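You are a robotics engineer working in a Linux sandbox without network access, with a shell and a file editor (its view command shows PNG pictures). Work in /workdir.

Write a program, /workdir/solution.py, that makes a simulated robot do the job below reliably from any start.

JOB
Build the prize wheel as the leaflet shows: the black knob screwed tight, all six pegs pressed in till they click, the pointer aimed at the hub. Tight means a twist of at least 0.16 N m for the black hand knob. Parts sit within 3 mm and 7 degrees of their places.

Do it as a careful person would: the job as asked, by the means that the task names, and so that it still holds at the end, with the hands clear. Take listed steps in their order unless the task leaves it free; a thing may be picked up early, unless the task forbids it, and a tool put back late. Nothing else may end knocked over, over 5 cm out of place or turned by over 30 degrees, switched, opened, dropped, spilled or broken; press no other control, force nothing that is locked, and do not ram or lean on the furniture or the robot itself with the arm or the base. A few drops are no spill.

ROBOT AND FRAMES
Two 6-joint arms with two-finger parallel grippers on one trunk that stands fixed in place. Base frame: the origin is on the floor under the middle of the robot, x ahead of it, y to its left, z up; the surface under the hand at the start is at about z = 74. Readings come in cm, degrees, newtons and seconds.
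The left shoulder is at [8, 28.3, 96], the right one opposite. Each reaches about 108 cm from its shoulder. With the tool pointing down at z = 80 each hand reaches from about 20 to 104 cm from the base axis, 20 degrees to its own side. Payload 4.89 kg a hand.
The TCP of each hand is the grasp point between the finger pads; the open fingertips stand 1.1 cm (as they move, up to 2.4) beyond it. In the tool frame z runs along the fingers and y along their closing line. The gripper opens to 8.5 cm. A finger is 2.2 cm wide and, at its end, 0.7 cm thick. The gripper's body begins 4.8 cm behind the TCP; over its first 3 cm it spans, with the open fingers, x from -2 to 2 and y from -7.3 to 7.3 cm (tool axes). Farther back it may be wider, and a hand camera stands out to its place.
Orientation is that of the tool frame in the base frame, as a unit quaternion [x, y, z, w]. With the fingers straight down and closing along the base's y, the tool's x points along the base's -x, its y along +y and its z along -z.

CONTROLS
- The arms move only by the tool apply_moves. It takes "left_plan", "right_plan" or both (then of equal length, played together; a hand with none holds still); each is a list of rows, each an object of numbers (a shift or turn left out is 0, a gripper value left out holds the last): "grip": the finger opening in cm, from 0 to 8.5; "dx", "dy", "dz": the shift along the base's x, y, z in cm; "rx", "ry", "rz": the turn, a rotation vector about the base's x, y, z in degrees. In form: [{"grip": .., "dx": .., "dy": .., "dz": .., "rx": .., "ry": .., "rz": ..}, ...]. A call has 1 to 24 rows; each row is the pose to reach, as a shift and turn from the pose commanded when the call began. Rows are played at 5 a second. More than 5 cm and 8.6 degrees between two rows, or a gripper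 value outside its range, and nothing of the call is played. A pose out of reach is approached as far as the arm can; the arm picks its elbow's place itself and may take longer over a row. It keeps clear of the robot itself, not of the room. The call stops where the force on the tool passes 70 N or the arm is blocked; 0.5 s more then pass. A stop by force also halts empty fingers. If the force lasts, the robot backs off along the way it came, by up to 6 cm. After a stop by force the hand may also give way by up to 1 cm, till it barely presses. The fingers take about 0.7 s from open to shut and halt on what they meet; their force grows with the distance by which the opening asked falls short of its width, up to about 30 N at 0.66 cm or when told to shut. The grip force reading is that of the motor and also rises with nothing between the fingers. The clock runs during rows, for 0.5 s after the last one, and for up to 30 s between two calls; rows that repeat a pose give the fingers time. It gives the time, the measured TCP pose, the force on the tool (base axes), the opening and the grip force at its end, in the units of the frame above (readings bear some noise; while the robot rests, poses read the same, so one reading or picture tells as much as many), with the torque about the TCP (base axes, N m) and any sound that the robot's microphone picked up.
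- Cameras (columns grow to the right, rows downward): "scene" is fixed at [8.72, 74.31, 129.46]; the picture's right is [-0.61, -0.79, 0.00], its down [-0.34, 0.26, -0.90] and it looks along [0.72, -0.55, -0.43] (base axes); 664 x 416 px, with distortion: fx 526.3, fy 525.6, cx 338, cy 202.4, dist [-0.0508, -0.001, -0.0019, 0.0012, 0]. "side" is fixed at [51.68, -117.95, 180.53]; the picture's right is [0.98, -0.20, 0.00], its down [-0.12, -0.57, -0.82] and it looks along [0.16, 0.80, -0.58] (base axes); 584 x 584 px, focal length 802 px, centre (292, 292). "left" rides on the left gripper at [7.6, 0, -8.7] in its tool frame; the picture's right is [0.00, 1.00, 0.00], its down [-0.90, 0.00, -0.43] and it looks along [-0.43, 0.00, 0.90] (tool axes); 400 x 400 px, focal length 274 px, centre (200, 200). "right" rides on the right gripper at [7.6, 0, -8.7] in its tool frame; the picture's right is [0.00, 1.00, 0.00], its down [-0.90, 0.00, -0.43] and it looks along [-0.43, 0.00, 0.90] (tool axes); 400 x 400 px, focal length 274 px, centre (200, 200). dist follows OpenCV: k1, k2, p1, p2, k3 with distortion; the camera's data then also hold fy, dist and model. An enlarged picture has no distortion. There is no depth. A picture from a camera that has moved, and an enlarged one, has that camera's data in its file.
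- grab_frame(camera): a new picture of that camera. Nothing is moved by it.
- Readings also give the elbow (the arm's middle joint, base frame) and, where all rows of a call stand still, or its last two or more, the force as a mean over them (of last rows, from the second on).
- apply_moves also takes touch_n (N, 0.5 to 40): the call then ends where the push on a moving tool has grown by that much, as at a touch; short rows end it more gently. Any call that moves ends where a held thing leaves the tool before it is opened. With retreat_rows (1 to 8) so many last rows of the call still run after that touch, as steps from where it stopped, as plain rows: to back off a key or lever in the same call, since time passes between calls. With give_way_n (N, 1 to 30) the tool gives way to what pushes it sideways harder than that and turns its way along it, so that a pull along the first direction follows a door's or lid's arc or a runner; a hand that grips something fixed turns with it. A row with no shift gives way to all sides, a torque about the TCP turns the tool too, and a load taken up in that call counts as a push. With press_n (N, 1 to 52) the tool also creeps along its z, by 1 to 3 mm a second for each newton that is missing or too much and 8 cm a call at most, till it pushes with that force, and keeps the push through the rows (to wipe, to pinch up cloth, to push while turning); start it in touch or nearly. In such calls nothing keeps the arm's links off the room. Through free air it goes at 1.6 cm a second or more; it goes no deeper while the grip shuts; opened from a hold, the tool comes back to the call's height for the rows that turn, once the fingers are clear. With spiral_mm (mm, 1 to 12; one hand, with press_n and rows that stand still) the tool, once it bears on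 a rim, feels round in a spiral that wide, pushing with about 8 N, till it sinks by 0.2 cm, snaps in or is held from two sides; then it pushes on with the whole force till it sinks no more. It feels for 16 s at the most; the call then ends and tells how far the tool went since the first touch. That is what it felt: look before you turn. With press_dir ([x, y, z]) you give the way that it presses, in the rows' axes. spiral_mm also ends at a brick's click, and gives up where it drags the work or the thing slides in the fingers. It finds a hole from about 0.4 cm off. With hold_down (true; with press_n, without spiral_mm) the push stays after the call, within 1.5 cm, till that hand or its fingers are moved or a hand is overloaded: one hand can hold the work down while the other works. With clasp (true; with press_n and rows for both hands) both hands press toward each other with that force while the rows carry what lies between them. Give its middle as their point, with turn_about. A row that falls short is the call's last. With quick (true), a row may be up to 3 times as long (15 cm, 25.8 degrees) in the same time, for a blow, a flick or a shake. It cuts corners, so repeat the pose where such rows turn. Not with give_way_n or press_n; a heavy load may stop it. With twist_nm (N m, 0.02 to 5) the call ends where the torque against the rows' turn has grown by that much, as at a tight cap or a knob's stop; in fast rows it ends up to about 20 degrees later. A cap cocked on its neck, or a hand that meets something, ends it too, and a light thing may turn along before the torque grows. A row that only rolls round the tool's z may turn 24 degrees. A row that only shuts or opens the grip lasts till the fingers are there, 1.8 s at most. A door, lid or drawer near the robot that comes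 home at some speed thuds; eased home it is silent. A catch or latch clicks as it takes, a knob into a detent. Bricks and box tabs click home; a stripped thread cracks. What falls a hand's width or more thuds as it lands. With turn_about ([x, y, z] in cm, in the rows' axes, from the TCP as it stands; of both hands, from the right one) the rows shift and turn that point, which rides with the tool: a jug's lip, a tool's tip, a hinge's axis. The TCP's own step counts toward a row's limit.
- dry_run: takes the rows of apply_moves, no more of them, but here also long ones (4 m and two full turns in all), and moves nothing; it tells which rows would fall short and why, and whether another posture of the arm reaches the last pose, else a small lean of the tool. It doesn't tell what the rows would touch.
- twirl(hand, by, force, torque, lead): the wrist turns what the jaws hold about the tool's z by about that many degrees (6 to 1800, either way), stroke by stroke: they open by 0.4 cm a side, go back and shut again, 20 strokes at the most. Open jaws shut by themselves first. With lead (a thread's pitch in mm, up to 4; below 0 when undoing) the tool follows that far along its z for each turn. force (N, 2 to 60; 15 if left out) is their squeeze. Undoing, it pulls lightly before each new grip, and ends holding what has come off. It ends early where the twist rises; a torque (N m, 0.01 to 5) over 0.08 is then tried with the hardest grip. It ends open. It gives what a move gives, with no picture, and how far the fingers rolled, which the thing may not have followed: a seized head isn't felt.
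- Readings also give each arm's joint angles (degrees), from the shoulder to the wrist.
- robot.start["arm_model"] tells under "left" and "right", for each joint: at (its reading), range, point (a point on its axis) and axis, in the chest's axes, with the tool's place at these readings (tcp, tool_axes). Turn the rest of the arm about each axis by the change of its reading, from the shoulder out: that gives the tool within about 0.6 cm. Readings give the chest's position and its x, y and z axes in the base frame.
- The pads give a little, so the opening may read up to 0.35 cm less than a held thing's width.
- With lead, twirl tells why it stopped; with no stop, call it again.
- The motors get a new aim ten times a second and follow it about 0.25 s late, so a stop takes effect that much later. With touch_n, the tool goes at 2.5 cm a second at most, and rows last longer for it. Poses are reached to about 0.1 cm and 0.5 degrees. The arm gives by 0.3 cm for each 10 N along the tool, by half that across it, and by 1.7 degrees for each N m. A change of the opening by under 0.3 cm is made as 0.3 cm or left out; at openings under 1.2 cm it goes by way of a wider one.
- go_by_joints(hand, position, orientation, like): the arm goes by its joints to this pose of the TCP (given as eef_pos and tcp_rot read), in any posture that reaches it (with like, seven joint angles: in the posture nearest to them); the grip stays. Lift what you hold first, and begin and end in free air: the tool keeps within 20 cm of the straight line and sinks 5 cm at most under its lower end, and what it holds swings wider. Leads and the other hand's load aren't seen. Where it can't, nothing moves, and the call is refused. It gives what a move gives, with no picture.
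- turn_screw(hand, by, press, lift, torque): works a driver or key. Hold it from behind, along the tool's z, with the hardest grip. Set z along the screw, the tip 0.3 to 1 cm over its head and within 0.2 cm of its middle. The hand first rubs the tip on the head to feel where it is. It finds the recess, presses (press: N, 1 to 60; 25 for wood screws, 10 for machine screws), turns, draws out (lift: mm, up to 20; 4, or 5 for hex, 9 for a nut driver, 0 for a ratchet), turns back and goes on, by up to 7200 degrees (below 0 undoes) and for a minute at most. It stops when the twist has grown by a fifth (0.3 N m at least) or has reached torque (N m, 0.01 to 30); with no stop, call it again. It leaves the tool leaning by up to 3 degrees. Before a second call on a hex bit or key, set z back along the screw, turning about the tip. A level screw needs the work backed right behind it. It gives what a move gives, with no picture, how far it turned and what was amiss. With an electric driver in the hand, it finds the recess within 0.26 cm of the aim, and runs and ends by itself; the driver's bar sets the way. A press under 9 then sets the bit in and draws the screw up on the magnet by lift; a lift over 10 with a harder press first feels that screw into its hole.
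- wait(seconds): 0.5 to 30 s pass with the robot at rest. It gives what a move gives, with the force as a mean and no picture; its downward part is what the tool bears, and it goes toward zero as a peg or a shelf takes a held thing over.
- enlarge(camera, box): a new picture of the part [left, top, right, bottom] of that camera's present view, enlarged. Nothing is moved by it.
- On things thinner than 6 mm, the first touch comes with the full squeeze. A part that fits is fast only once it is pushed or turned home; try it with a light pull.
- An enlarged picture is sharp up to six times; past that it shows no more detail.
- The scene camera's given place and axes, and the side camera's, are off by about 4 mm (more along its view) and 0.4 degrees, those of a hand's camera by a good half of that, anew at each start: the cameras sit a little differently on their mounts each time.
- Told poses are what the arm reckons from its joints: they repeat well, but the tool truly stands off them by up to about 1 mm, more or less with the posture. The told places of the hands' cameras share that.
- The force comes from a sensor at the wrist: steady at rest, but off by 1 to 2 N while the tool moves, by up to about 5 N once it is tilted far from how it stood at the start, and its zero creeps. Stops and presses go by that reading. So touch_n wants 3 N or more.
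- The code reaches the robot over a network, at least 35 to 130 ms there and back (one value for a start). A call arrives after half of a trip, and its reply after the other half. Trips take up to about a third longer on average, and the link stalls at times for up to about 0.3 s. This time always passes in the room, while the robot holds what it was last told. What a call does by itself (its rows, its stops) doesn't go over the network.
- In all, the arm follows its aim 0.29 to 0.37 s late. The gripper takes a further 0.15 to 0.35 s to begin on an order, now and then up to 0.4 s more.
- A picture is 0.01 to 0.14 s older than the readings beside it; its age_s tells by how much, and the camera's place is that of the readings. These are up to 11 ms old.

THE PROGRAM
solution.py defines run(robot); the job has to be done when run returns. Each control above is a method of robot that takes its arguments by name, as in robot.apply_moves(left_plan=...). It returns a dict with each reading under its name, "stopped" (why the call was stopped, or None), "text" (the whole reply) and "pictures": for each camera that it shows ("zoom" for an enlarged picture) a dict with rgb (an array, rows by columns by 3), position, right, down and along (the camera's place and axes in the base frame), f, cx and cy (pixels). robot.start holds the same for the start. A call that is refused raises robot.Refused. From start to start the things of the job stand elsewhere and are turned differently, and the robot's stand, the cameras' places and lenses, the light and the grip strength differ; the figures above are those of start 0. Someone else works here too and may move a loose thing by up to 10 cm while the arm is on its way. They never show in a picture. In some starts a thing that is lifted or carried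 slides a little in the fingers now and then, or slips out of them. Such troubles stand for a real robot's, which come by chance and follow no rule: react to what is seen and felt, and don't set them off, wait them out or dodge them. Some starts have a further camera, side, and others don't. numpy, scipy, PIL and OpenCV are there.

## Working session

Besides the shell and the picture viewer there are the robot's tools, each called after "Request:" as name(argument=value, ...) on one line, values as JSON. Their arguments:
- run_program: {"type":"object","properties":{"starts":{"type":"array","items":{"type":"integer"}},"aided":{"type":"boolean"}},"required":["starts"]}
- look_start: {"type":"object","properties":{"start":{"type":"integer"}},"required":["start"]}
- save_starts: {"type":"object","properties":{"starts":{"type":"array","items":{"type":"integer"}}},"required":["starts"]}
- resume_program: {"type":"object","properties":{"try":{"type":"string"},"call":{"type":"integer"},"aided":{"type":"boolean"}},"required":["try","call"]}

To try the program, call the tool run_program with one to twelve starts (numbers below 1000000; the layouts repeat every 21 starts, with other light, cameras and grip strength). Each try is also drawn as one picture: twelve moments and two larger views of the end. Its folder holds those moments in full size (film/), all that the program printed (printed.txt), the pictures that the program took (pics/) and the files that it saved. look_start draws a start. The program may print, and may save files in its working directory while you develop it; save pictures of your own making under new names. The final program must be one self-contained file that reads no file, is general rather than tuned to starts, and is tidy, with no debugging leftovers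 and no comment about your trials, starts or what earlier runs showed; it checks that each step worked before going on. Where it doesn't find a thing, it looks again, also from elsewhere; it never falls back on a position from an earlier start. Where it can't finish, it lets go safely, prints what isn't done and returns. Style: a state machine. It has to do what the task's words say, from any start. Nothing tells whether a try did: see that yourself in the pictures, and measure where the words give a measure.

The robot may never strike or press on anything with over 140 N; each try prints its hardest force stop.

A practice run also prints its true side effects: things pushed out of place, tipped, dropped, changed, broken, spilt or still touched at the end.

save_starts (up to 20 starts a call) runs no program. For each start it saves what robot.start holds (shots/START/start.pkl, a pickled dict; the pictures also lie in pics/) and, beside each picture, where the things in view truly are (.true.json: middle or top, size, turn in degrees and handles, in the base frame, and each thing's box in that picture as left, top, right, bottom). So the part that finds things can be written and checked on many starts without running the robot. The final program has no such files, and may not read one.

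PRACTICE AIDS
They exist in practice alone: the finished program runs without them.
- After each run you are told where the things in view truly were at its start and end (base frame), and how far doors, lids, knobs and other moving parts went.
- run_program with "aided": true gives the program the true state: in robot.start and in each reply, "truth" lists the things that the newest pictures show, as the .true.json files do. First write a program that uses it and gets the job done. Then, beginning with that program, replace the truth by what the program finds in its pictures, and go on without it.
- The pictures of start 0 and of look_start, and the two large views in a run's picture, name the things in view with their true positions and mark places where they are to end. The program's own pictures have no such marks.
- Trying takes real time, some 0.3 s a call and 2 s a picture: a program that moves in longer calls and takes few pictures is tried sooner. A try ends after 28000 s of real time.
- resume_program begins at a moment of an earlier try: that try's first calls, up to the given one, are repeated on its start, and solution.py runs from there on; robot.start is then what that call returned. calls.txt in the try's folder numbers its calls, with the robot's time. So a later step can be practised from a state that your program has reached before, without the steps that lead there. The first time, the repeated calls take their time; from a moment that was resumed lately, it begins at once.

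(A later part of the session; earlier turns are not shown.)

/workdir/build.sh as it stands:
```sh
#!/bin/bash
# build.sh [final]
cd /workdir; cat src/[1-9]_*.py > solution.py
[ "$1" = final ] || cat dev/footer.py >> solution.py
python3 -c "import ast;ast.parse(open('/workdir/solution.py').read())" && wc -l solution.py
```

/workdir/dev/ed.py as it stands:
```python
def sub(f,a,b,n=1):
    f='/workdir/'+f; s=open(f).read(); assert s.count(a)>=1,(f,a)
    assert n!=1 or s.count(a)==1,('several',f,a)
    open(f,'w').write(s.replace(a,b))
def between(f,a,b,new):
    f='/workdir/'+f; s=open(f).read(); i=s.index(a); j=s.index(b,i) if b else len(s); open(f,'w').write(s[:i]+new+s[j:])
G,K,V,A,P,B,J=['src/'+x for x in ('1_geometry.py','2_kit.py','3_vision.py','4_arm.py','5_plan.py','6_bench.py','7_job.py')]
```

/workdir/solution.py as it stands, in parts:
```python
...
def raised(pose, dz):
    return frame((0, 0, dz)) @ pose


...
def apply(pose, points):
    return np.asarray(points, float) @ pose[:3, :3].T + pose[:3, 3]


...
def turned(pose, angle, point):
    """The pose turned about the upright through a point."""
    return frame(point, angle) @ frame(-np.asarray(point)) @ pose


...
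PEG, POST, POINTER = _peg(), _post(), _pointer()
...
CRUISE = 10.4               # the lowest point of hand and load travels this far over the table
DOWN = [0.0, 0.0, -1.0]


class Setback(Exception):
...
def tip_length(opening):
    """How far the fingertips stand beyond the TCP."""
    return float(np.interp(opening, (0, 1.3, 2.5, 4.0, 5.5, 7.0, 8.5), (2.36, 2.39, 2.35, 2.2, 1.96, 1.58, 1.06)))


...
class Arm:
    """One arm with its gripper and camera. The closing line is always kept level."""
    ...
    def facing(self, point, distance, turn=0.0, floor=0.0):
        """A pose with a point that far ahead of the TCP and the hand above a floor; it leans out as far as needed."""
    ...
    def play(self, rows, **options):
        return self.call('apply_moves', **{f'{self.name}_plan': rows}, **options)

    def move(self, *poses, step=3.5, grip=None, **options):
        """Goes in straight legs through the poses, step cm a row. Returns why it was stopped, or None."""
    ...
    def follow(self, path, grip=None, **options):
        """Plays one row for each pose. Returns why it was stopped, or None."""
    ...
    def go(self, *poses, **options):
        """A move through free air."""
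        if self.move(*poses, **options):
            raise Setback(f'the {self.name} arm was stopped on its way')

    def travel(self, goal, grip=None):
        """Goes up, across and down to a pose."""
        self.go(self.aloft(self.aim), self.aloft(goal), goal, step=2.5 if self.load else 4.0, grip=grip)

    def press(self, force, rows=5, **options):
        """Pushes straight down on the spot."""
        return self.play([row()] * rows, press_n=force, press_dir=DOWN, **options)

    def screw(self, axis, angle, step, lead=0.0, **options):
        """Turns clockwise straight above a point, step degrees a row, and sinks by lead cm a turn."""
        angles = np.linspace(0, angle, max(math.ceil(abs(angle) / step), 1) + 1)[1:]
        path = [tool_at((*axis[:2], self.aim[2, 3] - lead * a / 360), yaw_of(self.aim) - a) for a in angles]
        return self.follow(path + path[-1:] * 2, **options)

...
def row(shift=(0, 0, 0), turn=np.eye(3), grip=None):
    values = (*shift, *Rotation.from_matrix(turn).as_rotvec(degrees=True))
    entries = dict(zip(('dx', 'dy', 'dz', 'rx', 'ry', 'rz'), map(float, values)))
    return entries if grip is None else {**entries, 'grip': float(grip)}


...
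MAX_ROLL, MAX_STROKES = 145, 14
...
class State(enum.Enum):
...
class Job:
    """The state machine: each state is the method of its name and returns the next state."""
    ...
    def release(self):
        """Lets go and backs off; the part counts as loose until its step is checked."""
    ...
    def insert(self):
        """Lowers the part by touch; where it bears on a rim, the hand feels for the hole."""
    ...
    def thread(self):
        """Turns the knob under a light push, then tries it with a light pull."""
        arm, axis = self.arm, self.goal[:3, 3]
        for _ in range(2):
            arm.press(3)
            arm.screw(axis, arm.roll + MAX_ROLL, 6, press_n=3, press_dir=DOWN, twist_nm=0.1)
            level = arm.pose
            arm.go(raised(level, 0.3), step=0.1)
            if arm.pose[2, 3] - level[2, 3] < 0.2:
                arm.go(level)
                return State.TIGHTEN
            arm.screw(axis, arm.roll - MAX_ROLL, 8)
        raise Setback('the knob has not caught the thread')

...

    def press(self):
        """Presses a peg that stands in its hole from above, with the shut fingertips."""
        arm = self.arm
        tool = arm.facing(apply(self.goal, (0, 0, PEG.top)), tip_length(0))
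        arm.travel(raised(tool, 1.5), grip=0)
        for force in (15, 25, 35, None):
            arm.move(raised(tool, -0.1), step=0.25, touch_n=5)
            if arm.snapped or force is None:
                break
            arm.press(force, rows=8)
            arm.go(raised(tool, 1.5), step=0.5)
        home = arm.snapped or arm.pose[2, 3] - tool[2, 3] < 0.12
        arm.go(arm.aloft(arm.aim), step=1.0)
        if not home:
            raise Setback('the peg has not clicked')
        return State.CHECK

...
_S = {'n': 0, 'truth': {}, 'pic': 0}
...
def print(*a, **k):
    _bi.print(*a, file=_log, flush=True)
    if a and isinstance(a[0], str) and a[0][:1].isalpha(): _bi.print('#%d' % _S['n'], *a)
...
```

```bash
cd /workdir; awk '/#345 /,/== choose/' runs/028_start24/log.txt | cut -c1-230; grep -h -B1 "heard: .*snap" runs/02[5-8]*/log.txt | grep -o "press_n': [0-9]*.*F\[[^]]*\]" | awk '{print $2,$NF}' | sort | uniq -c | awk '{print $2}' | sort | uniq -c; awk '/== tighten/,/== check/' runs/028_start25/log.txt | cut -c1-200 | grep -A14 -B3 "torque grew" | head -40
```

```text
   #345 t781 l {'press_n': 15} [80.43 2.73 8.58 y-18.8 l0.1] F[-1.  -0.2 13.7] T[0.0, -0.04, 0.01] o0.00  
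   #346 t782 l  [80.32 2.89 8.99 y-18.8 l-0.3] F[-0.2 -0.6 -0.6] T[0.04, -0.03, -0.02] o0.00  
   #347 t784 l {'touch_n': 5} [80.31 2.86 8.73 y-18.8 l-0.3] F[-0.1  0.   0.6] T[-0.03, -0.04, -0.02] o0.00 STOP stopped in row 4 (left hand): touch 
   #348 t786 l {'press_n': 25} [80.44 2.76 8.52 y-18.8 l0.5] F[-1.5 -0.7 25.6] T[0.0, -0.01, 0.0] o0.00  
   #349 t788 l  [80.22 2.88 8.62 y-18.8 l-0.5] F[ 0.2 -0.7  3.9] T[0.02, 0.01, -0.03] o0.00  
   #350 t789 l {'touch_n': 5} [80.25 2.85 8.65 y-18.8 l-0.7] F[ 0.2 -0.1  1.4] T[-0.02, 0.02, -0.01] o0.00 STOP stopped in row 3 (left hand): touch 
   #351 t792 l {'press_n': 35} [80.50 2.76 8.41 y-18.8 l0.2] F[-1.8 -0.3 34. ] T[-0.03, 0.03, 0.01] o0.00  
   #352 t793 l  [80.14 2.85 8.16 y-18.8 l-0.6] F[ 0.1 -0.4  4.3] T[-0.05, 0.03, -0.03] o0.00  ['heard: snap']
   #353 t794 l {'touch_n': 5} [80.21 2.88 8.17 y-18.8 l-0.6] F[-1.1 -0.6  4.2] T[-0.07, 0.06, -0.02] o0.00  
   #354 t796 l  [80.24 2.95 12.51 y-18.8 l-0.7] F[ 0.1 -0.2 -1.2] T[-0.01, 0.0, -0.01] o0.00  
== check peg  cpu 30
   #355 t798 l  [85.09 4.00 21.88 y-16.9 l5.0] F[-0.2 -0.3 -1. ] T[0.01, -0.07, -0.01] o8.48  
      fit v356 painted q0.98 [-0.05  0.14  0.   -0.   -0.   -0.  ]
        -> [87.05 6.05 2.80 y-94.8 t0.0]
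      fit v356 off_cloth q1.00 [-0.05  0.15  0.   -0.    0.    0.05]
        -> [86.99 6.04 0.00 y-92.9 t0.0]
      fit v356 off_cloth q1.00 [-0.05  0.15  0.   -0.    0.   -0.9 ]
        -> [86.99 6.04 0.00 y-92.9 t0.0]
== choose peg  cpu 30
      5 12}
      4 15}
     21 17}
      1 25}
      2 35}
   #198 t491 l {'twist_nm': 0.1} [82.99 11.55 9.62 y73.0 l0.0] F[0.2 0.3 0.8] T[-0.01, 0.06, 0.03] o3.53  
   #199 t496 l {'twist_nm': 0.1} [82.96 11.60 9.61 y3.3 l0.0] F[0.  0.2 0.2] T[-0.02, 0.01, 0.03] o3.53  
   #200 t501 l {'twist_nm': 0.1} [82.98 11.63 9.58 y-66.5 l0.0] F[0.3 0.8 0.5] T[-0.07, 0.05, 0.03] o3.53  
   #201 t502 l {'twist_nm': 0.1} [82.99 11.63 9.58 y-81.6 l0.0] F[ 0.1 -0.3  0.4] T[0.07, 0.03, -0.14] o3.53 STOP stopped in row 6 (left hand): the torque grew by the amount asked; the commanded pose 
   #202 t504 l  [82.99 11.63 9.57 y-84.0 l0.0] F[ 0.2 -0.8  0.7] T[0.12, 0.06, 0.16] o3.53  
   #203 t506 l  [82.99 11.63 9.57 y-87.1 l0.0] F[ 0.  -0.2  0.5] T[0.03, 0.02, 0.19] o3.53  
   #204 t508 l  [82.99 11.63 9.57 y-90.0 l0.0] F[ 0.4 -0.4  0.2] T[0.06, 0.06, 0.23] o3.53  
   #205 t510 l  [82.99 11.63 9.57 y-93.2 l0.0] F[ 0.1 -0.2  0.3] T[0.01, 0.05, 0.24] o3.53  
   #206 t511 l  [83.00 11.63 9.57 y-95.7 l0.0] F[-0.1  0.1  0.7] T[0.01, 0.05, 0.3] o3.53  
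   #207 t513 l  [83.00 11.64 9.57 y-96.5 l0.1] F[0.3 0.2 0.4] T[0.0, 0.04, 0.0] o4.17  
   #208 t515 l  [82.97 11.67 12.48 y-96.5 l0.1] F[-0.2  0.   0.7] T[0.02, -0.03, -0.03] o4.17  
== check knob  cpu 18
```

```bash
cd /workdir; awk '/== click/,/== check/' runs/028_start22/log.txt | cut -c1-200 | head -24;  awk '/== press/,/== check/' runs/027_start22/log.txt | cut -c1-200; awk '/== press/,/== check/' runs/027_start23/log.txt | cut -c1-200; grep -n "^30[0-9]\|^31[0-5]" runs/028_start24/calls.txt | cut -c1-420
```

```text
== click peg  cpu 20
   #220 t506 l {'press_n': 12} [88.40 9.36 6.70 y-18.6 l0.1] F[-1.7  1.2 11.1] T[0.04, 0.1, 0.0] o1.29  
      gap 0.09
   #221 t508 l {'press_n': 17} [88.44 9.32 6.00 y-18.6 l0.2] F[-1.5  1.7 15.2] T[0.05, 0.13, 0.0] o1.29  ['heard: snap']
   #222 t511 l  [88.44 9.33 6.04 y-18.6 l0.3] F[0.3 0.2 2. ] T[0.03, 0.01, -0.02] o1.89  
   #223 t512 l  [88.39 9.35 7.51 y-18.6 l-0.1] F[-0.1  0.3 -0.4] T[-0.05, 0.0, -0.02] o1.89  
== check peg  cpu 20
== click peg  cpu 23
   #241 t540 l {'press_n': 12} [88.74 16.67 6.66 y-3.3 l-0.3] F[-2.2 -0.8 11.9] T[-0.11, 0.01, 0.01] o1.29  
      gap 0.11
   #242 t543 l {'press_n': 17} [88.79 16.68 5.99 y-3.3 l-0.1] F[ 0.  -0.6 15.9] T[-0.02, 0.06, 0.0] o1.29  ['heard: snap']
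   #243 t545 l  [88.78 16.70 6.09 y-3.3 l-0.1] F[-0.2 -0.3  1. ] T[0.07, -0.05, -0.01] o1.89  
   #244 t546 l  [88.64 16.74 7.56 y-3.3 l-0.4] F[-0.4  0.5 -1. ] T[-0.08, -0.05, -0.03] o1.89  
== check peg  cpu 23
== click peg  cpu 26
   #262 t580 r {'press_n': 12} [81.68 6.05 6.74 y25.3 l-0.0] F[-0.1  0.4 10.9] T[-0.06, -0.02, 0.0] o1.24  
      gap 0.17
   #263 t583 r {'press_n': 17} [81.74 6.05 6.10 y25.3 l-0.0] F[-0.8  0.6 14.8] T[-0.14, -0.07, 0.01] o1.24  ['heard: snap']
   #264 t585 r  [81.73 6.07 6.12 y25.3 l0.1] F[-0.6  1.8  3.5] T[-0.05, -0.07, 0.01] o1.89  
   #265 t586 r  [81.65 6.01 7.80 y25.3 l-0.4] F[-0.7  0.1  0.6] T[-0.02, -0.09, -0.01] o1.89  
== check peg  cpu 26
== click peg  cpu 28
   #286 t626 l {'press_n': 12} [82.84 20.69 6.71 y-4.2 l-0.2] F[-0.2  0.4 11.4] T[-0.09, -0.08, 0.01] o1.29  
      gap 0.16
== press peg  cpu 23
   #274 t597 l  [86.69 7.46 9.86 y-14.6 l-0.3] F[-0.5  0.6 -0.6] T[-0.1, -0.06, 0.01] o0.00  
   #275 t599 l {'touch_n': 5} [86.75 7.42 8.89 y-14.6 l-0.3] F[-0.6  0.7  1.1] T[-0.1, -0.05, 0.0] o0.00 STOP stopped in row 7 (left hand): touch 
   #276 t601 l {'press_n': 15} [86.85 7.42 8.13 y-14.6 l0.1] F[-1.7  1.4 13.4] T[-0.03, 0.04, 0.01] o0.00  ['heard: snap']
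   #277 t603 l  [86.64 7.44 9.13 y-14.1 l-0.1] F[-1.1 -0.1 -0.9] T[0.0, -0.15, -0.02] o0.00  
   #278 t604 l {'touch_n': 5} [86.62 7.45 8.24 y-14.1 l-0.1] F[0.6 0.1 1.3] T[-0.1, 0.0, 0.01] o0.00  
   #279 t606 l  [86.59 7.43 12.65 y-14.1 l-0.1] F[ 0.5  0.7 -0.5] T[-0.11, 0.09, -0.01] o0.00  
== check peg  cpu 23
== press peg  cpu 34
   #365 t755 l  [77.35 18.91 9.83 y-7.5 l0.0] F[-0.2  0.1 -0.9] T[0.0, -0.01, 0.0] o0.00  
   #366 t758 l {'touch_n': 5} [77.37 18.89 8.79 y-7.5 l0.0] F[-0.5  0.8 -0.2] T[-0.11, -0.06, 0.0] o0.00 STOP stopped in row 8 (left hand): touch 
   #367 t760 l {'press_n': 15} [77.43 18.89 8.12 y-7.5 l0.3] F[-1.8  1.8 13.9] T[-0.04, -0.05, 0.01] o0.00  ['heard: snap']
   #368 t762 l  [77.27 18.95 9.12 y-7.5 l0.0] F[ 0.3 -0.2 -0.9] T[0.02, 0.04, -0.02] o0.00  
   #369 t763 l {'touch_n': 5} [77.30 18.94 8.30 y-7.5 l0.0] F[-0.6  0.8  1. ] T[-0.04, -0.03, 0.01] o0.00  
   #370 t765 l  [77.28 18.91 12.74 y-7.5 l0.0] F[-1.   0.5 -1.1] T[-0.07, -0.15, -0.03] o0.00  
== check peg  cpu 34
== press peg  cpu 36
   #390 t800 r  [74.73 12.04 9.91 y29.5 l0.1] F[0.  0.5 0.5] T[-0.09, 0.02, -0.01] o0.00  
   #391 t802 r {'touch_n': 5} [74.78 12.07 8.79 y29.5 l0.2] F[-1.   0.4  1.8] T[-0.07, -0.13, 0.0] o0.00 STOP stopped in row 8 (right hand): touch 
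   #392 t804 r {'press_n': 15} [74.85 12.15 8.52 y29.4 l0.4] F[-1.1  1.5 15.9] T[-0.12, -0.04, 0.0] o0.00  
   #393 t806 r  [74.68 11.87 8.97 y29.5 l-0.1] F[-0.7  0.9 -0.2] T[-0.14, -0.09, -0.01] o0.00  
   #394 t807 r {'touch_n': 5} [74.73 12.01 8.72 y29.5 l-0.1] F[-0.1  1.2  0.9] T[-0.17, -0.04, 0.0] o0.00 STOP stopped in row 5 (right hand): touch 
   #395 t810 r {'press_n': 25} [74.85 12.12 8.50 y29.5 l0.4] F[-1.1 -0.5 24.4] T[-0.03, 0.0, -0.02] o0.00  
   #396 t811 r  [74.64 11.94 8.62 y29.4 l-0.4] F[-0.4  0.   2.5] T[0.04, -0.1, -0.01] o0.00  
   #397 t812 r {'touch_n': 5} [74.65 11.96 8.64 y29.5 l-0.5] F[-0.3 -0.3  1.1] T[0.06, -0.05, -0.01] o0.00 STOP stopped in row 3 (right hand): touch 
   #398 t815 r {'press_n': 35} [74.71 12.14 8.02 y29.5 l0.1] F[-6.2  0.1 34.9] T[-0.06, 0.1, 0.0] o0.00  ['heard: snap']
   #399 t816 r  [74.66 11.84 8.19 y29.5 l-0.4] F[-1.7  1.5  5.7] T[-0.11, -0.16, 0.01] o0.00  
   #400 t817 r {'touch_n': 5} [74.73 11.91 8.18 y29.4 l-0.4] F[-2.5 -0.2  5.8] T[-0.06, -0.13, -0.02] o0.00  
   #401 t819 r  [74.71 11.94 12.45 y29.4 l-0.5] F[0.  0.2 0.1] T[-0.03, -0.01, -0.01] o0.00  
== check peg  cpu 36
== press peg  cpu 21
   #255 t548 l  [95.62 16.50 9.80 y-7.6 l5.0] F[-0.1 -0.2  0.4] T[0.0, -0.01, 0.0] o0.00  
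   #256 t550 l {'touch_n': 5} [95.58 16.47 8.89 y-7.6 l5.0] F[ 0.  -0.4  1.9] T[0.04, 0.06, 0.0] o0.00 STOP stopped in row 7 (left hand): touch 
   #257 t552 l {'press_n': 15} [95.71 16.48 8.18 y-7.6 l5.4] F[ 0.9 -0.1  8.4] T[-0.01, 0.1, -0.01] o0.00  ['heard: snap']
   #258 t554 l  [95.49 16.52 9.34 y-7.6 l4.5] F[0.3 0.5 0.4] T[-0.08, 0.05, -0.01] o0.00  
   #259 t556 l {'touch_n': 5} [95.46 16.50 8.24 y-7.6 l4.9] F[0.8 0.5 2.2] T[-0.07, 0.06, -0.01] o0.00  
   #260 t557 l  [95.15 16.62 12.78 y-7.6 l4.9] F[1.  0.3 0.1] T[-0.04, 0.17, -0.01] o0.00  
== check peg  cpu 21
== press peg  cpu 32
   #341 t689 l  [84.27 22.27 9.85 y-4.5 l0.3] F[-0.6  0.4  0.4] T[-0.07, -0.06, 0.01] o0.00  
   #342 t691 l {'touch_n': 5} [84.31 22.28 8.87 y-4.5 l0.3] F[-0.4 -0.7  1.3] T[0.05, -0.07, 0.01] o0.00 STOP stopped in row 8 (left hand): touch 
   #343 t694 l {'press_n': 15} [84.45 22.26 8.15 y-4.5 l0.6] F[-1.3  0.2 13.2] T[0.02, 0.02, 0.0] o0.00  ['heard: snap']
   #344 t695 l  [84.18 22.29 9.15 y-4.5 l0.1] F[ 0.2  0.  -0.3] T[-0.02, 0.05, 0.01] o0.00  
   #345 t697 l {'touch_n': 5} [84.19 22.21 8.24 y-4.5 l0.1] F[-0.5  0.9  1.3] T[-0.11, -0.05, 0.0] o0.00  
   #346 t699 l  [84.20 22.22 12.70 y-4.5 l0.1] F[-0.6  0.3  0. ] T[-0.06, -0.08, -0.01] o0.00  
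== check peg  cpu 32
== press peg  cpu 33
   #366 t728 l  [81.03 15.57 9.84 y-9.6 l0.0] F[-0.2  0.4  0.3] T[-0.08, -0.02, 0.0] o0.00  
   #367 t730 l {'touch_n': 5} [81.07 15.55 8.74 y-9.6 l0.0] F[-0.5  0.1  1.8] T[-0.05, -0.03, 0.0] o0.00 STOP stopped in row 8 (left hand): touch 
   #368 t732 l {'press_n': 15} [81.13 15.55 8.52 y-9.6 l0.3] F[-0.2  0.6 13.8] T[-0.11, 0.02, 0.01] o0.00  
   #369 t734 l  [81.00 15.55 9.13 y-9.6 l0.0] F[-0.7  0.1 -0.3] T[-0.04, -0.09, 0.0] o0.00  
   #370 t735 l {'touch_n': 5} [81.03 15.53 8.71 y-9.6 l0.0] F[-0.4  0.2  1.9] T[-0.05, -0.06, 0.01] o0.00 STOP stopped in row 5 (left hand): touch 
   #371 t738 l {'press_n': 25} [81.17 15.53 8.07 y-9.6 l0.5] F[-2.3  0.4 24.9] T[0.01, 0.04, 0.01] o0.00  ['heard: snap']
   #372 t739 l  [80.85 15.52 8.52 y-9.6 l-0.2] F[-0.4 -0.4 -0.1] T[0.03, -0.04, 0.01] o0.00  
   #373 t740 l {'touch_n': 5} [80.98 15.56 8.23 y-9.6 l-0.2] F[-0.3 -0.2  1.5] T[0.02, -0.06, 0.0] o0.00  
   #374 t742 l  [80.95 15.53 12.74 y-9.6 l-0.2] F[-0.5  0.4 -0.6] T[-0.07, -0.05, -0.01] o0.00  
== check peg  cpu 34
300:300 695.8 s apply_moves
301:301 698.2 s apply_moves
302:302 700.6 s apply_moves
303:303 702.9 s apply_moves
304:304 704.5 s apply_moves
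305:305 706.3 s apply_moves
306:306 708.6 s apply_moves
307:307 711.1 s apply_moves
308:308 712.7 s apply_moves
309:309 714.1 s apply_moves
310:310 716.5 s apply_moves
311:311 718.1 s apply_moves
312:312 719.5 s apply_moves
313:313 721.9 s apply_moves
314:314 723.5 s apply_moves
315:315 724.8 s apply_moves
```

```bash
cd /workdir; for f in runs/02[0-8]*/log.txt; do echo "$f $(awk '/== thread/,/== (tighten|recover)/' $f | grep '^   #' | sed -E 's/.*\[[0-9. -]+ ([0-9.]+) y.*F\[ *[^ ]+ +[^ ]+ +([^] ]+) *\].*/\1:\2/' | tr '\n' ' ')"; done | cut -c1-250; grep -h "thread:" runs/*/log.txt | sort | uniq -c
```

```text
runs/020_start13/log.txt 10.22:2.5 10.18:2.6 10.17:1.2 10.22:-6.6 10.18:-5.7 
runs/020_start17/log.txt 10.21:3.1 10.17:2.6 10.15:2.7 10.16:-4. 10.16:-3.3 
runs/020_start2/log.txt 10.23:3.1 10.19:3.9 10.17:1.7 10.19:-6.3 10.21:-5.9 
runs/021_start14/log.txt 
runs/021_start17/log.txt 10.21:3.1 10.17:3.1 10.16:2.5 10.15:-5. 10.14:-4.3 
runs/021_start7/log.txt 
runs/022_start15/log.txt 
runs/022_start16/log.txt 10.18:1.5 10.14:2.8 10.14:2.9 10.15:-4.9 10.15:-5.8 
runs/022_start17/log.txt 
runs/022_start18/log.txt 
runs/023_start15/log.txt 
runs/023_start17/log.txt 10.21:3.1 10.16:3.5 10.16:2.5 10.16:-3.7 10.16:-7.5 
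runs/023_start18/log.txt 10.21:2.6 10.17:3.6 10.11:3.1 10.20:-3.1 10.17:-1.9 
runs/023_start19/log.txt 10.17:2.5 10.13:1.9 10.13:2. 10.18:-6.3 10.16:-2.5 
runs/024_start21/log.txt 10.16:3.3 10.12:3.7 10.10:1.5 10.10:-6.3 10.10:-6.1 
runs/024_start29/log.txt 10.30:3.4 10.26:1. 10.36:-6.3 10.28:-4. 10.13:3.5 10.08:3.6 10.08:-4.1 10.09:-5.3 9.78:3.9 9.76:0.6 9.80:-6.7 9.80:-6.5 
runs/024_start32/log.txt 10.27:3.1 10.23:2.1 10.23:1.9 10.27:-1.3 10.26:0.3 9.78:2.8 9.80:0. 9.83:-7.9 9.78:-7.4 
runs/024_start34/log.txt 10.34:3.3 10.34:0.3 10.42:-7.5 10.33:-5.6 
runs/024_start35/log.txt 10.34:3.5 10.32:1.4 10.39:-6.6 10.34:-5.5 9.65:1.8 9.62:1.1 9.63:-7.5 9.63:-5.8 
runs/024_start38/log.txt 10.31:3. 10.29:2.6 10.29:-5.7 10.31:-6.4 
runs/025_start29/log.txt 10.10:3.2 10.06:1.4 10.05:2.3 10.07:-3.7 10.07:-2.6 
runs/025_start32/log.txt 10.00:3.5 9.96:1.5 9.96:2.7 9.95:-4.1 9.95:-4.6 
runs/025_start33/log.txt 10.14:3.7 10.11:1.5 10.10:1.7 10.11:-5.8 10.10:-1.5 
runs/025_start37/log.txt 10.16:2.9 10.12:1.9 10.12:2.5 10.15:-1.8 10.15:-1.8 
runs/026_start22/log.txt 
runs/026_start23/log.txt 
runs/027_start22/log.txt 10.17:2.9 10.12:1.7 10.10:3.4 10.13:-4.9 10.13:-3.8 
runs/027_start23/log.txt 10.16:2.3 10.12:3.4 10.11:1.5 10.11:-4.9 10.17:-3.6 
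runs/028_start22/log.txt 10.25:2.6 10.23:3.2 10.23:2.4 10.23:-5.5 10.23:-6.3 
runs/028_start24/log.txt 10.17:3.5 10.13:3.3 10.12:2.8 10.17:-3.7 10.17:-4.1 
runs/028_start25/log.txt 10.23:3. 10.19:3. 10.19:1.3 10.23:-6.7 10.21:-6.3 
runs/028_start26/log.txt 10.22:2.6 10.18:3.2 10.18:2.4 10.18:-5. 10.18:-3.5 
```

```bash
cd /workdir; python3 - <<'EOF'
import sys; sys.path.insert(0,'dev')
from ed import *
between(J,'''            level = arm.pose
            arm.go(raised(level, 0.3), step=0.1)''','''            arm.screw(axis, arm.roll - MAX_ROLL, 8)''','''            arm.ease_off()
            level = arm.aim
            if arm.move(raised(level, 0.6), step=0.06, touch_n=3):
                arm.go(level)
                return State.TIGHTEN
''')
between(J,'''    def press(self):''','''        home = arm.snapped''','''    def press(self):
        """Presses a peg that stands in its hole with the shut fingertips; they turn to and fro, so that it doesn't bind."""
        arm, top = self.arm, apply(self.goal, (0, 0, PEG.top))
        tool = arm.facing(top, tip_length(0))
        arm.travel(raised(tool, 1.5), grip=0)
        for force in (15, 25, 35, None):
            arm.move(raised(tool, -0.1), step=0.25, touch_n=5)
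            if arm.snapped or force is None:
                break
            arm.follow([turned(arm.aim, 15 * math.sin(i * math.pi / 8), top) for i in range(17)], press_n=force, press_dir=DOWN)
            arm.ease_off()
            arm.go(raised(tool, 1.5), step=0.5)
''')
sub(A,'''    def screw(self''','''    def ease_off(self):
        """Takes back what a push has left the arm's aim below the hand."""
        self.play([row((0, 0, PRESS_GIVE * max(self.force[2], 0)))])

    def screw(self''')
sub(A,'''DOWN = [0.0, 0.0, -1.0]
''','''DOWN = [0.0, 0.0, -1.0]
PRESS_GIVE = 0.054          # cm for each newton
''')
EOF
cat > dev/exp_press.py <<'EOF'

# ---- experiment: force the press state, and a knob that has not caught
_click0 = Job.click
def _clickX(self):
    if not self.arm.snapped:
        self.release(); return State.PRESS
    return _click0(self)
Job.click = _clickX
_screw0 = Arm.screw
def _screwX(self, axis, angle, step, lead=0.0, **o):
    if 'press_n' in o and not _S.get('skipped'):
        _S['skipped'] = 1; print('FORCED no turn'); return _screw0(self, axis, -6, step, lead, **o)
    return _screw0(self, axis, angle, step, lead, **o)
Arm.screw = _screwX
EOF
./build.sh; cat dev/exp_press.py >> solution.py
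```

```text
1793 solution.py
```

Request:
run_program(starts=[24,27], aided=true)

```text
start 24: the program ran to its end; ended at 1426 s after 659 calls; force stops 0; side effects: none; picture: runs/029_start24/film.png
truly, at the start (base frame, cm): walnut wheel base middle [87.0, 4.1, 77.6], turned -92.0 degrees; white bearing disc middle [67.1, 12.7, 74.4], turned 119.0 degrees; rainbow wheel middle [77.4, 30.9, 75.4], turned 11.0 degrees; thick brass washer middle [88.5, -25.9, 76.3], turned -89.0 degrees; square pointer post middle [88.5, -16.3, 77.3], turned -90.0 degrees; red pointer middle [88.1, -21.5, 76.6], turned 0.0 degrees; white wheel peg middle [71.2, -18.4, 76.2], turned -90.0 degrees; white wheel peg middle [75.8, -18.4, 76.2], turned -90.0 degrees; white wheel peg middle [71.2, -23.0, 76.2], turned -90.0 degrees; white wheel peg middle [75.8, -23.0, 76.2], turned -90.0 degrees; white wheel peg middle [71.2, -27.6, 76.2], turned -90.0 degrees; white wheel peg middle [75.8, -27.6, 76.2], turned -90.0 degrees; black hand knob middle [68.9, 2.1, 75.3], turned 132.0 degrees
truly, at the end (base frame, cm): walnut wheel base middle [87.1, 4.1, 77.6], turned -92.0 degrees; white bearing disc middle [87.2, 6.0, 76.4], turned 116.0 degrees; rainbow wheel middle [87.2, 6.0, 78.2], turned -102.0 degrees; thick brass washer middle [87.2, 5.9, 79.8], turned -146.0 degrees; square pointer post middle [86.8, -5.2, 77.2], turned -2.0 degrees; red pointer middle [86.8, -4.8, 79.1], turned -92.0 degrees; white wheel peg middle [81.6, 10.9, 78.4], turned 9.0 degrees; white wheel peg middle [64.4, 6.4, 74.6], turned -52.0 degrees; white wheel peg middle [88.7, 13.2, 78.4], turned -49.0 degrees; white wheel peg middle [75.3, 7.4, 74.7], turned 143.0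 degrees; white wheel peg middle [85.7, -1.3, 78.4], turned -59.0 degrees; white wheel peg middle [80.2, 3.6, 78.4], turned 73.0 degrees; black hand knob middle [87.1, 6.0, 81.5], turned 10.0 degrees; gold ball finial middle [68.5, 52.0, 75.1], turned -90.0 degrees; gold ball finial middle [68.5, 57.5, 75.1], turned -90.0 degrees; candy chalkboard middle [68.5, 66.3, 78.4], turned -90.0 degrees
#125 FORCED no turn
#337 check: the peg is not on its seat
#489 check: the peg is not on its seat
#570 check: the peg is not on its seat
#659 the prize wheel is built

start 27: the program ran to its end; ended at 409 s after 174 calls; force stops 0; side effects: none; picture: runs/029_start27/film.png
truly, at the start (base frame, cm): walnut wheel base middle [80.9, 7.5, 77.6], turned -70.0 degrees; white bearing disc middle [63.1, 7.8, 74.4], turned -5.0 degrees; rainbow wheel middle [75.9, 35.2, 75.4], turned -99.0 degrees; thick brass washer middle [83.7, -26.6, 76.3], turned 88.0 degrees; square pointer post middle [83.5, -16.3, 77.3], turned -90.0 degrees; red pointer middle [83.1, -21.5, 76.6], turned 0.0 degrees; white wheel peg middle [66.2, -18.4, 76.2], turned -90.0 degrees; white wheel peg middle [70.8, -18.4, 76.2], turned -90.0 degrees; white wheel peg middle [66.2, -23.0, 76.2], turned -90.0 degrees; white wheel peg middle [70.8, -23.0, 76.2], turned -90.0 degrees; white wheel peg middle [66.2, -27.6, 76.2], turned -90.0 degrees; white wheel peg middle [70.8, -27.6, 76.2], turned -90.0 degrees; black hand knob middle [64.6, -11.5, 75.3], turned 131.0 degrees
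truly, at the end (base frame, cm): walnut wheel base middle [80.9, 7.5, 77.6], turned -70.0 degrees; white bearing disc middle [63.1, 7.8, 74.4], turned -5.0 degrees; rainbow wheel middle [75.9, 35.2, 75.4], turned -99.0 degrees; thick brass washer middle [83.7, -26.6, 76.3], turned 88.0 degrees; square pointer post middle [83.5, -16.3, 77.3], turned -90.0 degrees; red pointer middle [83.1, -21.5, 76.6], turned 0.0 degrees; white wheel peg middle [66.2, -18.4, 76.2], turned -90.0 degrees; white wheel peg middle [70.8, -18.4, 76.2], turned -90.0 degrees; white wheel peg middle [66.2, -23.0, 76.2], turned -90.0 degrees; white wheel peg middle [70.8, -23.0, 76.2], turned -90.0 degrees; white wheel peg middle [66.2, -27.6, 76.2], turned -90.0 degrees; white wheel peg middle [70.8, -27.6, 76.2], turned -90.0 degrees; black hand knob middle [64.6, -11.5, 75.3], turned 131.0 degrees; gold ball finial middle [63.5, 52.0, 75.1], turned -90.0 degrees; gold ball finial middle [63.5, 57.5, 75.1], turned -90.0 degrees; candy chalkboard middle [63.5, 66.3, 78.4], turned -90.0 degrees
#29 calibrate: the washer is not where it was
#41 calibrate: the washer is not where it was
#53 calibrate: the washer is not where it was
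#65 calibrate: the washer is not where it was
#77 calibrate: the washer is not where it was
#89 calibrate: the washer is not where it was
#101 calibrate: the washer is not where it was
#113 calibrate: the washer is not where it was
#125 calibrate: the washer is not where it was
#137 calibrate: the washer is not where it was
#149 calibrate: the washer is not where it was
#161 calibrate: the washer is not where it was
#173 calibrate: the washer is not where it was
#174 not done: disc, wheel, washer, knob, peg, peg, peg, peg, peg, peg, post, pointer
```

```bash
cd /workdir; python3 dev/brief.py '029_start24'; awk '/== thread/,/== tighten/' runs/029_start24/log.txt | cut -c1-200; sed -n 1,60p runs/029_start27/log.txt | cut -c1-200
```

```text
## 029_start24

disc: l#50 l0 g0.01
whee: l#70 l-0 g-0.02 w+0
wash: r#94 l10 g-0.08 w-0
knob: l#117 l-0 !!FORCED no turn tw -0.02 -0.02 -0.02 -0.03 -0.01 -0.02 0.0 tw 0.11 0.13 0.23 0.24 w-0
peg: l#212 l15 g0.45 w-0
peg: l#246 l9 g0.44 w-4
peg: r#282 l0 g0.44 snap w-6
peg: l#311 l-0 g0.45 w-6 !!check: the peg is not on its seat <recover>
peg: l#360 l-30 <set_down>
peg:
peg:
peg:
peg:
peg:
peg: r#410 l30 <set_down>
peg:
peg: l#435 l2 g0.45 snap w-4
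peg: r#463 l0 g0.44 w-4 !!check: the peg is not on its seat <recover>
peg: l#506 l30 g0.61 g0.56 snap w+0
peg:
peg: r#542 l-60 g0.83 g0.79 SPIRAL#551 g-0.41 w-0 !!check: the peg is not on its seat <recover>
peg:
peg:
peg: l#598 l29 g0.48 snap w-10
post: r#626 l0 g-0.05 w-10
poin: r#645 l0 g-0.05 w-10 !!the prize wheel is built
== thread knob  cpu 11
   #125 t231 l {'press_n': 3} [87.03 6.09 10.14 y-32.0 l-0.1] F[ 0.3 -0.1  3.2] T[-0.05, 0.05, 0.02] o3.52  
FORCED no turn
   #126 t232 l {'press_n': 3, 'twist_nm': 0.1} [87.00 6.12 10.12 y-28.2 l0.2] F[-0.3  0.3  1.7] T[-0.02, -0.06, 0.04] o3.52 STOP stopped in row 3 (left hand): the torque grew by the amount asked; the 
   #127 t233 l  [87.00 6.12 10.12 y-28.4 l0.2] F[-0.5  0.2 -1.5] T[0.0, -0.09, 0.04] o3.52  
   #128 t236 l {'touch_n': 3} [87.05 6.10 10.81 y-28.9 l-0.0] F[-0.6 -0.2  0.1] T[0.01, -0.09, -0.02] o3.52  
   #129 t241 l  [86.99 6.10 10.79 y129.4 l-0.2] F[-0.1  0.   0.2] T[-0.02, -0.03, -0.01] o3.52  
   #130 t242 l  [86.99 6.10 10.78 y129.9 l-0.2] F[-0.4 -0.3  0.1] T[0.03, -0.07, -0.01] o3.52  
   #131 t244 l {'press_n': 3} [87.00 6.11 10.26 y129.9 l-0.2] F[-0.5  0.5  0.1] T[-0.03, -0.04, 0.01] o3.52  
   #132 t249 l {'press_n': 3, 'twist_nm': 0.1} [87.04 6.10 10.06 y11.4 l-0.1] F[-0.1  0.2  3.4] T[-0.04, -0.06, 0.03] o3.52  
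   #133 t254 l {'press_n': 3, 'twist_nm': 0.1} [86.98 6.09 10.02 y-106.8 l-0.2] F[-0.2  0.1  2.7] T[-0.01, -0.06, 0.04] o3.52  
   #134 t257 l {'press_n': 3, 'twist_nm': 0.1} [86.98 6.09 10.00 y-160.1 l0.1] F[-0.6  0.3  3.1] T[-0.03, -0.08, 0.04] o3.52  
   #135 t258 l  [86.98 6.09 10.00 y-160.1 l0.1] F[-0.2  0.  -1.3] T[-0.01, -0.11, 0.0] o3.52  
   #136 t260 l {'touch_n': 3} [86.98 6.09 10.00 y-160.1 l0.1] F[-1.4  0.5 -1.1] T[-0.04, -0.07, 0.01] o3.52 STOP stopped in row 5 (left hand): touch 
   #137 t260 l  [86.98 6.09 10.00 y-160.1 l0.1] F[-0.7  0.4  0.1] T[-0.04, -0.06, 0.0] o3.52  
== tighten knob  cpu 11
== survey   cpu 1
   #1 t3 r  [43.93 -45.96 26.05 y-26.5 l0.2] F[ 0.   0.3 -0.1] T[-0.06, -0.02, 0.0] o8.50  
   #2 t6 l  [74.99 35.99 22.97 y6.3 l-0.1] F[ 0.  -0.2  0.7] T[0.04, -0.02, 0.01] o8.50  
   #4 t10 l  [43.99 46.00 25.96 y26.5 l-0.1] F[ 0.9 -0.1 -0.3] T[0.06, 0.1, 0.02] o8.50  
   #5 t14 r  [75.97 -17.97 23.04 y8.4 l0.1] F[0.2 0.  0. ] T[0.01, 0.03, 0.02] o8.50  
   #7 t19 r  [44.00 -46.02 26.03 y-26.6 l0.1] F[ 0.4  0.2 -0.1] T[-0.01, 0.07, -0.01] o8.50  
   #8 t24 l  [77.99 7.98 22.97 y-15.7 l0.1] F[0.1 0.  0.5] T[0.01, 0.02, 0.01] o8.50  
   #10 t28 l  [87.98 45.01 22.96 y11.4 l0.1] F[ 0.7 -0.2  1.1] T[0.04, 0.11, 0.02] o8.50  
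   base [79.92 9.39 0.00 y-72.0 t0.0]
    wheel [75.52 35.24 0.00 y-101.1 t0.0] 0.61
    washer [63.12 52.55 0.00 y0.0 t0.0] 0.60
    washer [83.73 -26.63 2.05 y0.0 t0.0] 0.81
    knob [64.64 -11.44 0.00 y10.0 t0.0] 0.90
    peg [70.79 -27.68 1.55 y0.0 t0.0] 0.97
    peg [66.15 -23.04 1.55 y0.0 t0.0] 0.96
    peg [70.82 -23.05 1.55 y0.0 t0.0] 0.96
    peg [66.14 -27.69 1.55 y0.0 t0.0] 0.96
    peg [66.15 -18.37 1.55 y0.0 t0.0] 0.95
    peg [70.82 -18.41 1.55 y0.0 t0.0] 0.95
    post [83.10 -26.30 2.05 y30.0 t0.0] 0.73
    pointer [83.60 -21.50 2.05 y0.0 t0.0] 0.89
    post [83.07 -16.21 2.05 y10.0 t0.0] 0.88
    disc [99.68 72.85 -0.00 y0.0 t0.0] 0.56
== calibrate   cpu 4
   #12 t33 l  [44.01 45.99 26.00 y26.3 l0.1] F[ 0.5 -0.5  0.2] T[0.09, 0.07, 0.02] o8.50  
   #13 t36 r  [70.78 -27.63 18.70 y1.0 l0.1] F[-0.3 -0.3  0.5] T[0.04, -0.05, 0.02] o8.50  
      fit v14 white q1.00 [ 0.05  0.08 -0.    0.   -0.    0.  ]
        -> [70.84 -27.60 1.55 y0.0 t0.0]
   #15 t37 r  [70.81 -27.57 18.71 y0.9 l0.1] F[ 0.  -0.5  0.3] T[0.07, 0.0, 0.03] o8.50  
   #17 t41 r  [75.75 -26.48 11.72 y65.8 l0.0] F[-0.1 -0.2  0.4] T[0.0, -0.03, 0.04] o8.50  
   #19 t44 r  [64.18 -28.10 13.21 y31.0 l24.9] F[-1.4  0.2 -0.2] T[-0.02, -0.2, -0.03] o8.50  
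   #21 t48 r  [75.79 -34.96 12.96 y-28.9 l-14.9] F[ 0.7  0.1 -0.4] T[-0.02, 0.11, 0.0] o8.50  
   #23 t50 r  [75.73 -28.54 11.72 y-64.2 l0.2] F[ 0.5 -0.2  0.1] T[0.03, 0.07, 0.0] o8.50  
   #25 t54 r  [70.84 -27.60 8.69 y0.9 l0.1] F[ 0.8  0.  -0.5] T[0.0, 0.13, 0.01] o8.50  
      fit v16 white q0.97 [-0.06  0.01  0.06  0.09 -0.06 -0.    0.09 -0.04 -0.33]
   #27 t58 r  [44.01 -45.99 25.99 y-26.7 l-0.3] F[ 0.9 -0.2 -0.2] T[0.01, 0.15, 0.02] o8.50  
   #28 t60 l  [63.15 52.50 16.35 y23.9 l0.1] F[ 0.2 -0.4  0.1] T[0.05, 0.02, 0.0] o8.50  
      fit v29 brass q0.25 [ 0.63 -0.48 -0.   -0.   -0.   -0.  ]
        -> [63.75 52.07 -0.00 y-0.0 t0.0]
calibrate: the washer is not where it was
== recover   cpu 4
== survey   cpu 4
   #30 t63 l  [75.03 36.01 22.94 y6.0 l-0.2] F[ 0.2  0.3 -0.1] T[-0.04, 0.03, 0.01] o8.50  
   #32 t67 l  [43.99 45.98 25.98 y26.3 l0.0] F[0.6 0.1 0.4] T[0.0, 0.07, 0.04] o8.50  
   #33 t71 r  [75.98 -18.00 23.00 y8.5 l-0.1] F[ 0.5 -0.3  0.2] T[0.03, 0.08, -0.01] o8.50  
   #35 t76 r  [44.02 -45.98 26.05 y-26.7 l0.1] F[0.6 0.  0.1] T[0.02, 0.1, 0.02] o8.50  
   #36 t81 l  [77.97 7.99 22.98 y-15.6 l0.1] F[ 0.7 -0.1  0.1] T[0.02, 0.11, 0.02] o8.50  
   #38 t86 l  [87.97 45.02 23.00 y11.5 l0.2] F[0.4 0.  0. ] T[0.0, 0.04, 0.01] o8.50  
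   base [79.92 9.47 0.00 y-72.0 t0.0]
    wheel [75.49 35.12 0.00 y-100.8 t0.0] 0.61
    washer [63.11 52.59 0.00 y0.0 t0.0] 0.60
    peg [71.41 31.06 1.55 y0.0 t0.0] 0.57
    washer [83.68 -26.55 2.05 y0.0 t0.0] 0.80
    knob [64.55 -11.54 0.00 y0.0 t0.0] 0.89
    peg [66.10 -23.08 1.55 y0.0 t0.0] 0.97
    peg [70.77 -27.68 1.55 y0.0 t0.0] 0.97
    peg [70.75 -23.06 1.55 y0.0 t0.0] 0.96
    peg [70.74 -18.41 1.55 y0.0 t0.0] 0.94
    peg [66.12 -27.71 1.55 y0.0 t0.0] 0.94
    peg [66.07 -18.44 1.55 y0.0 t0.0] 0.94
```

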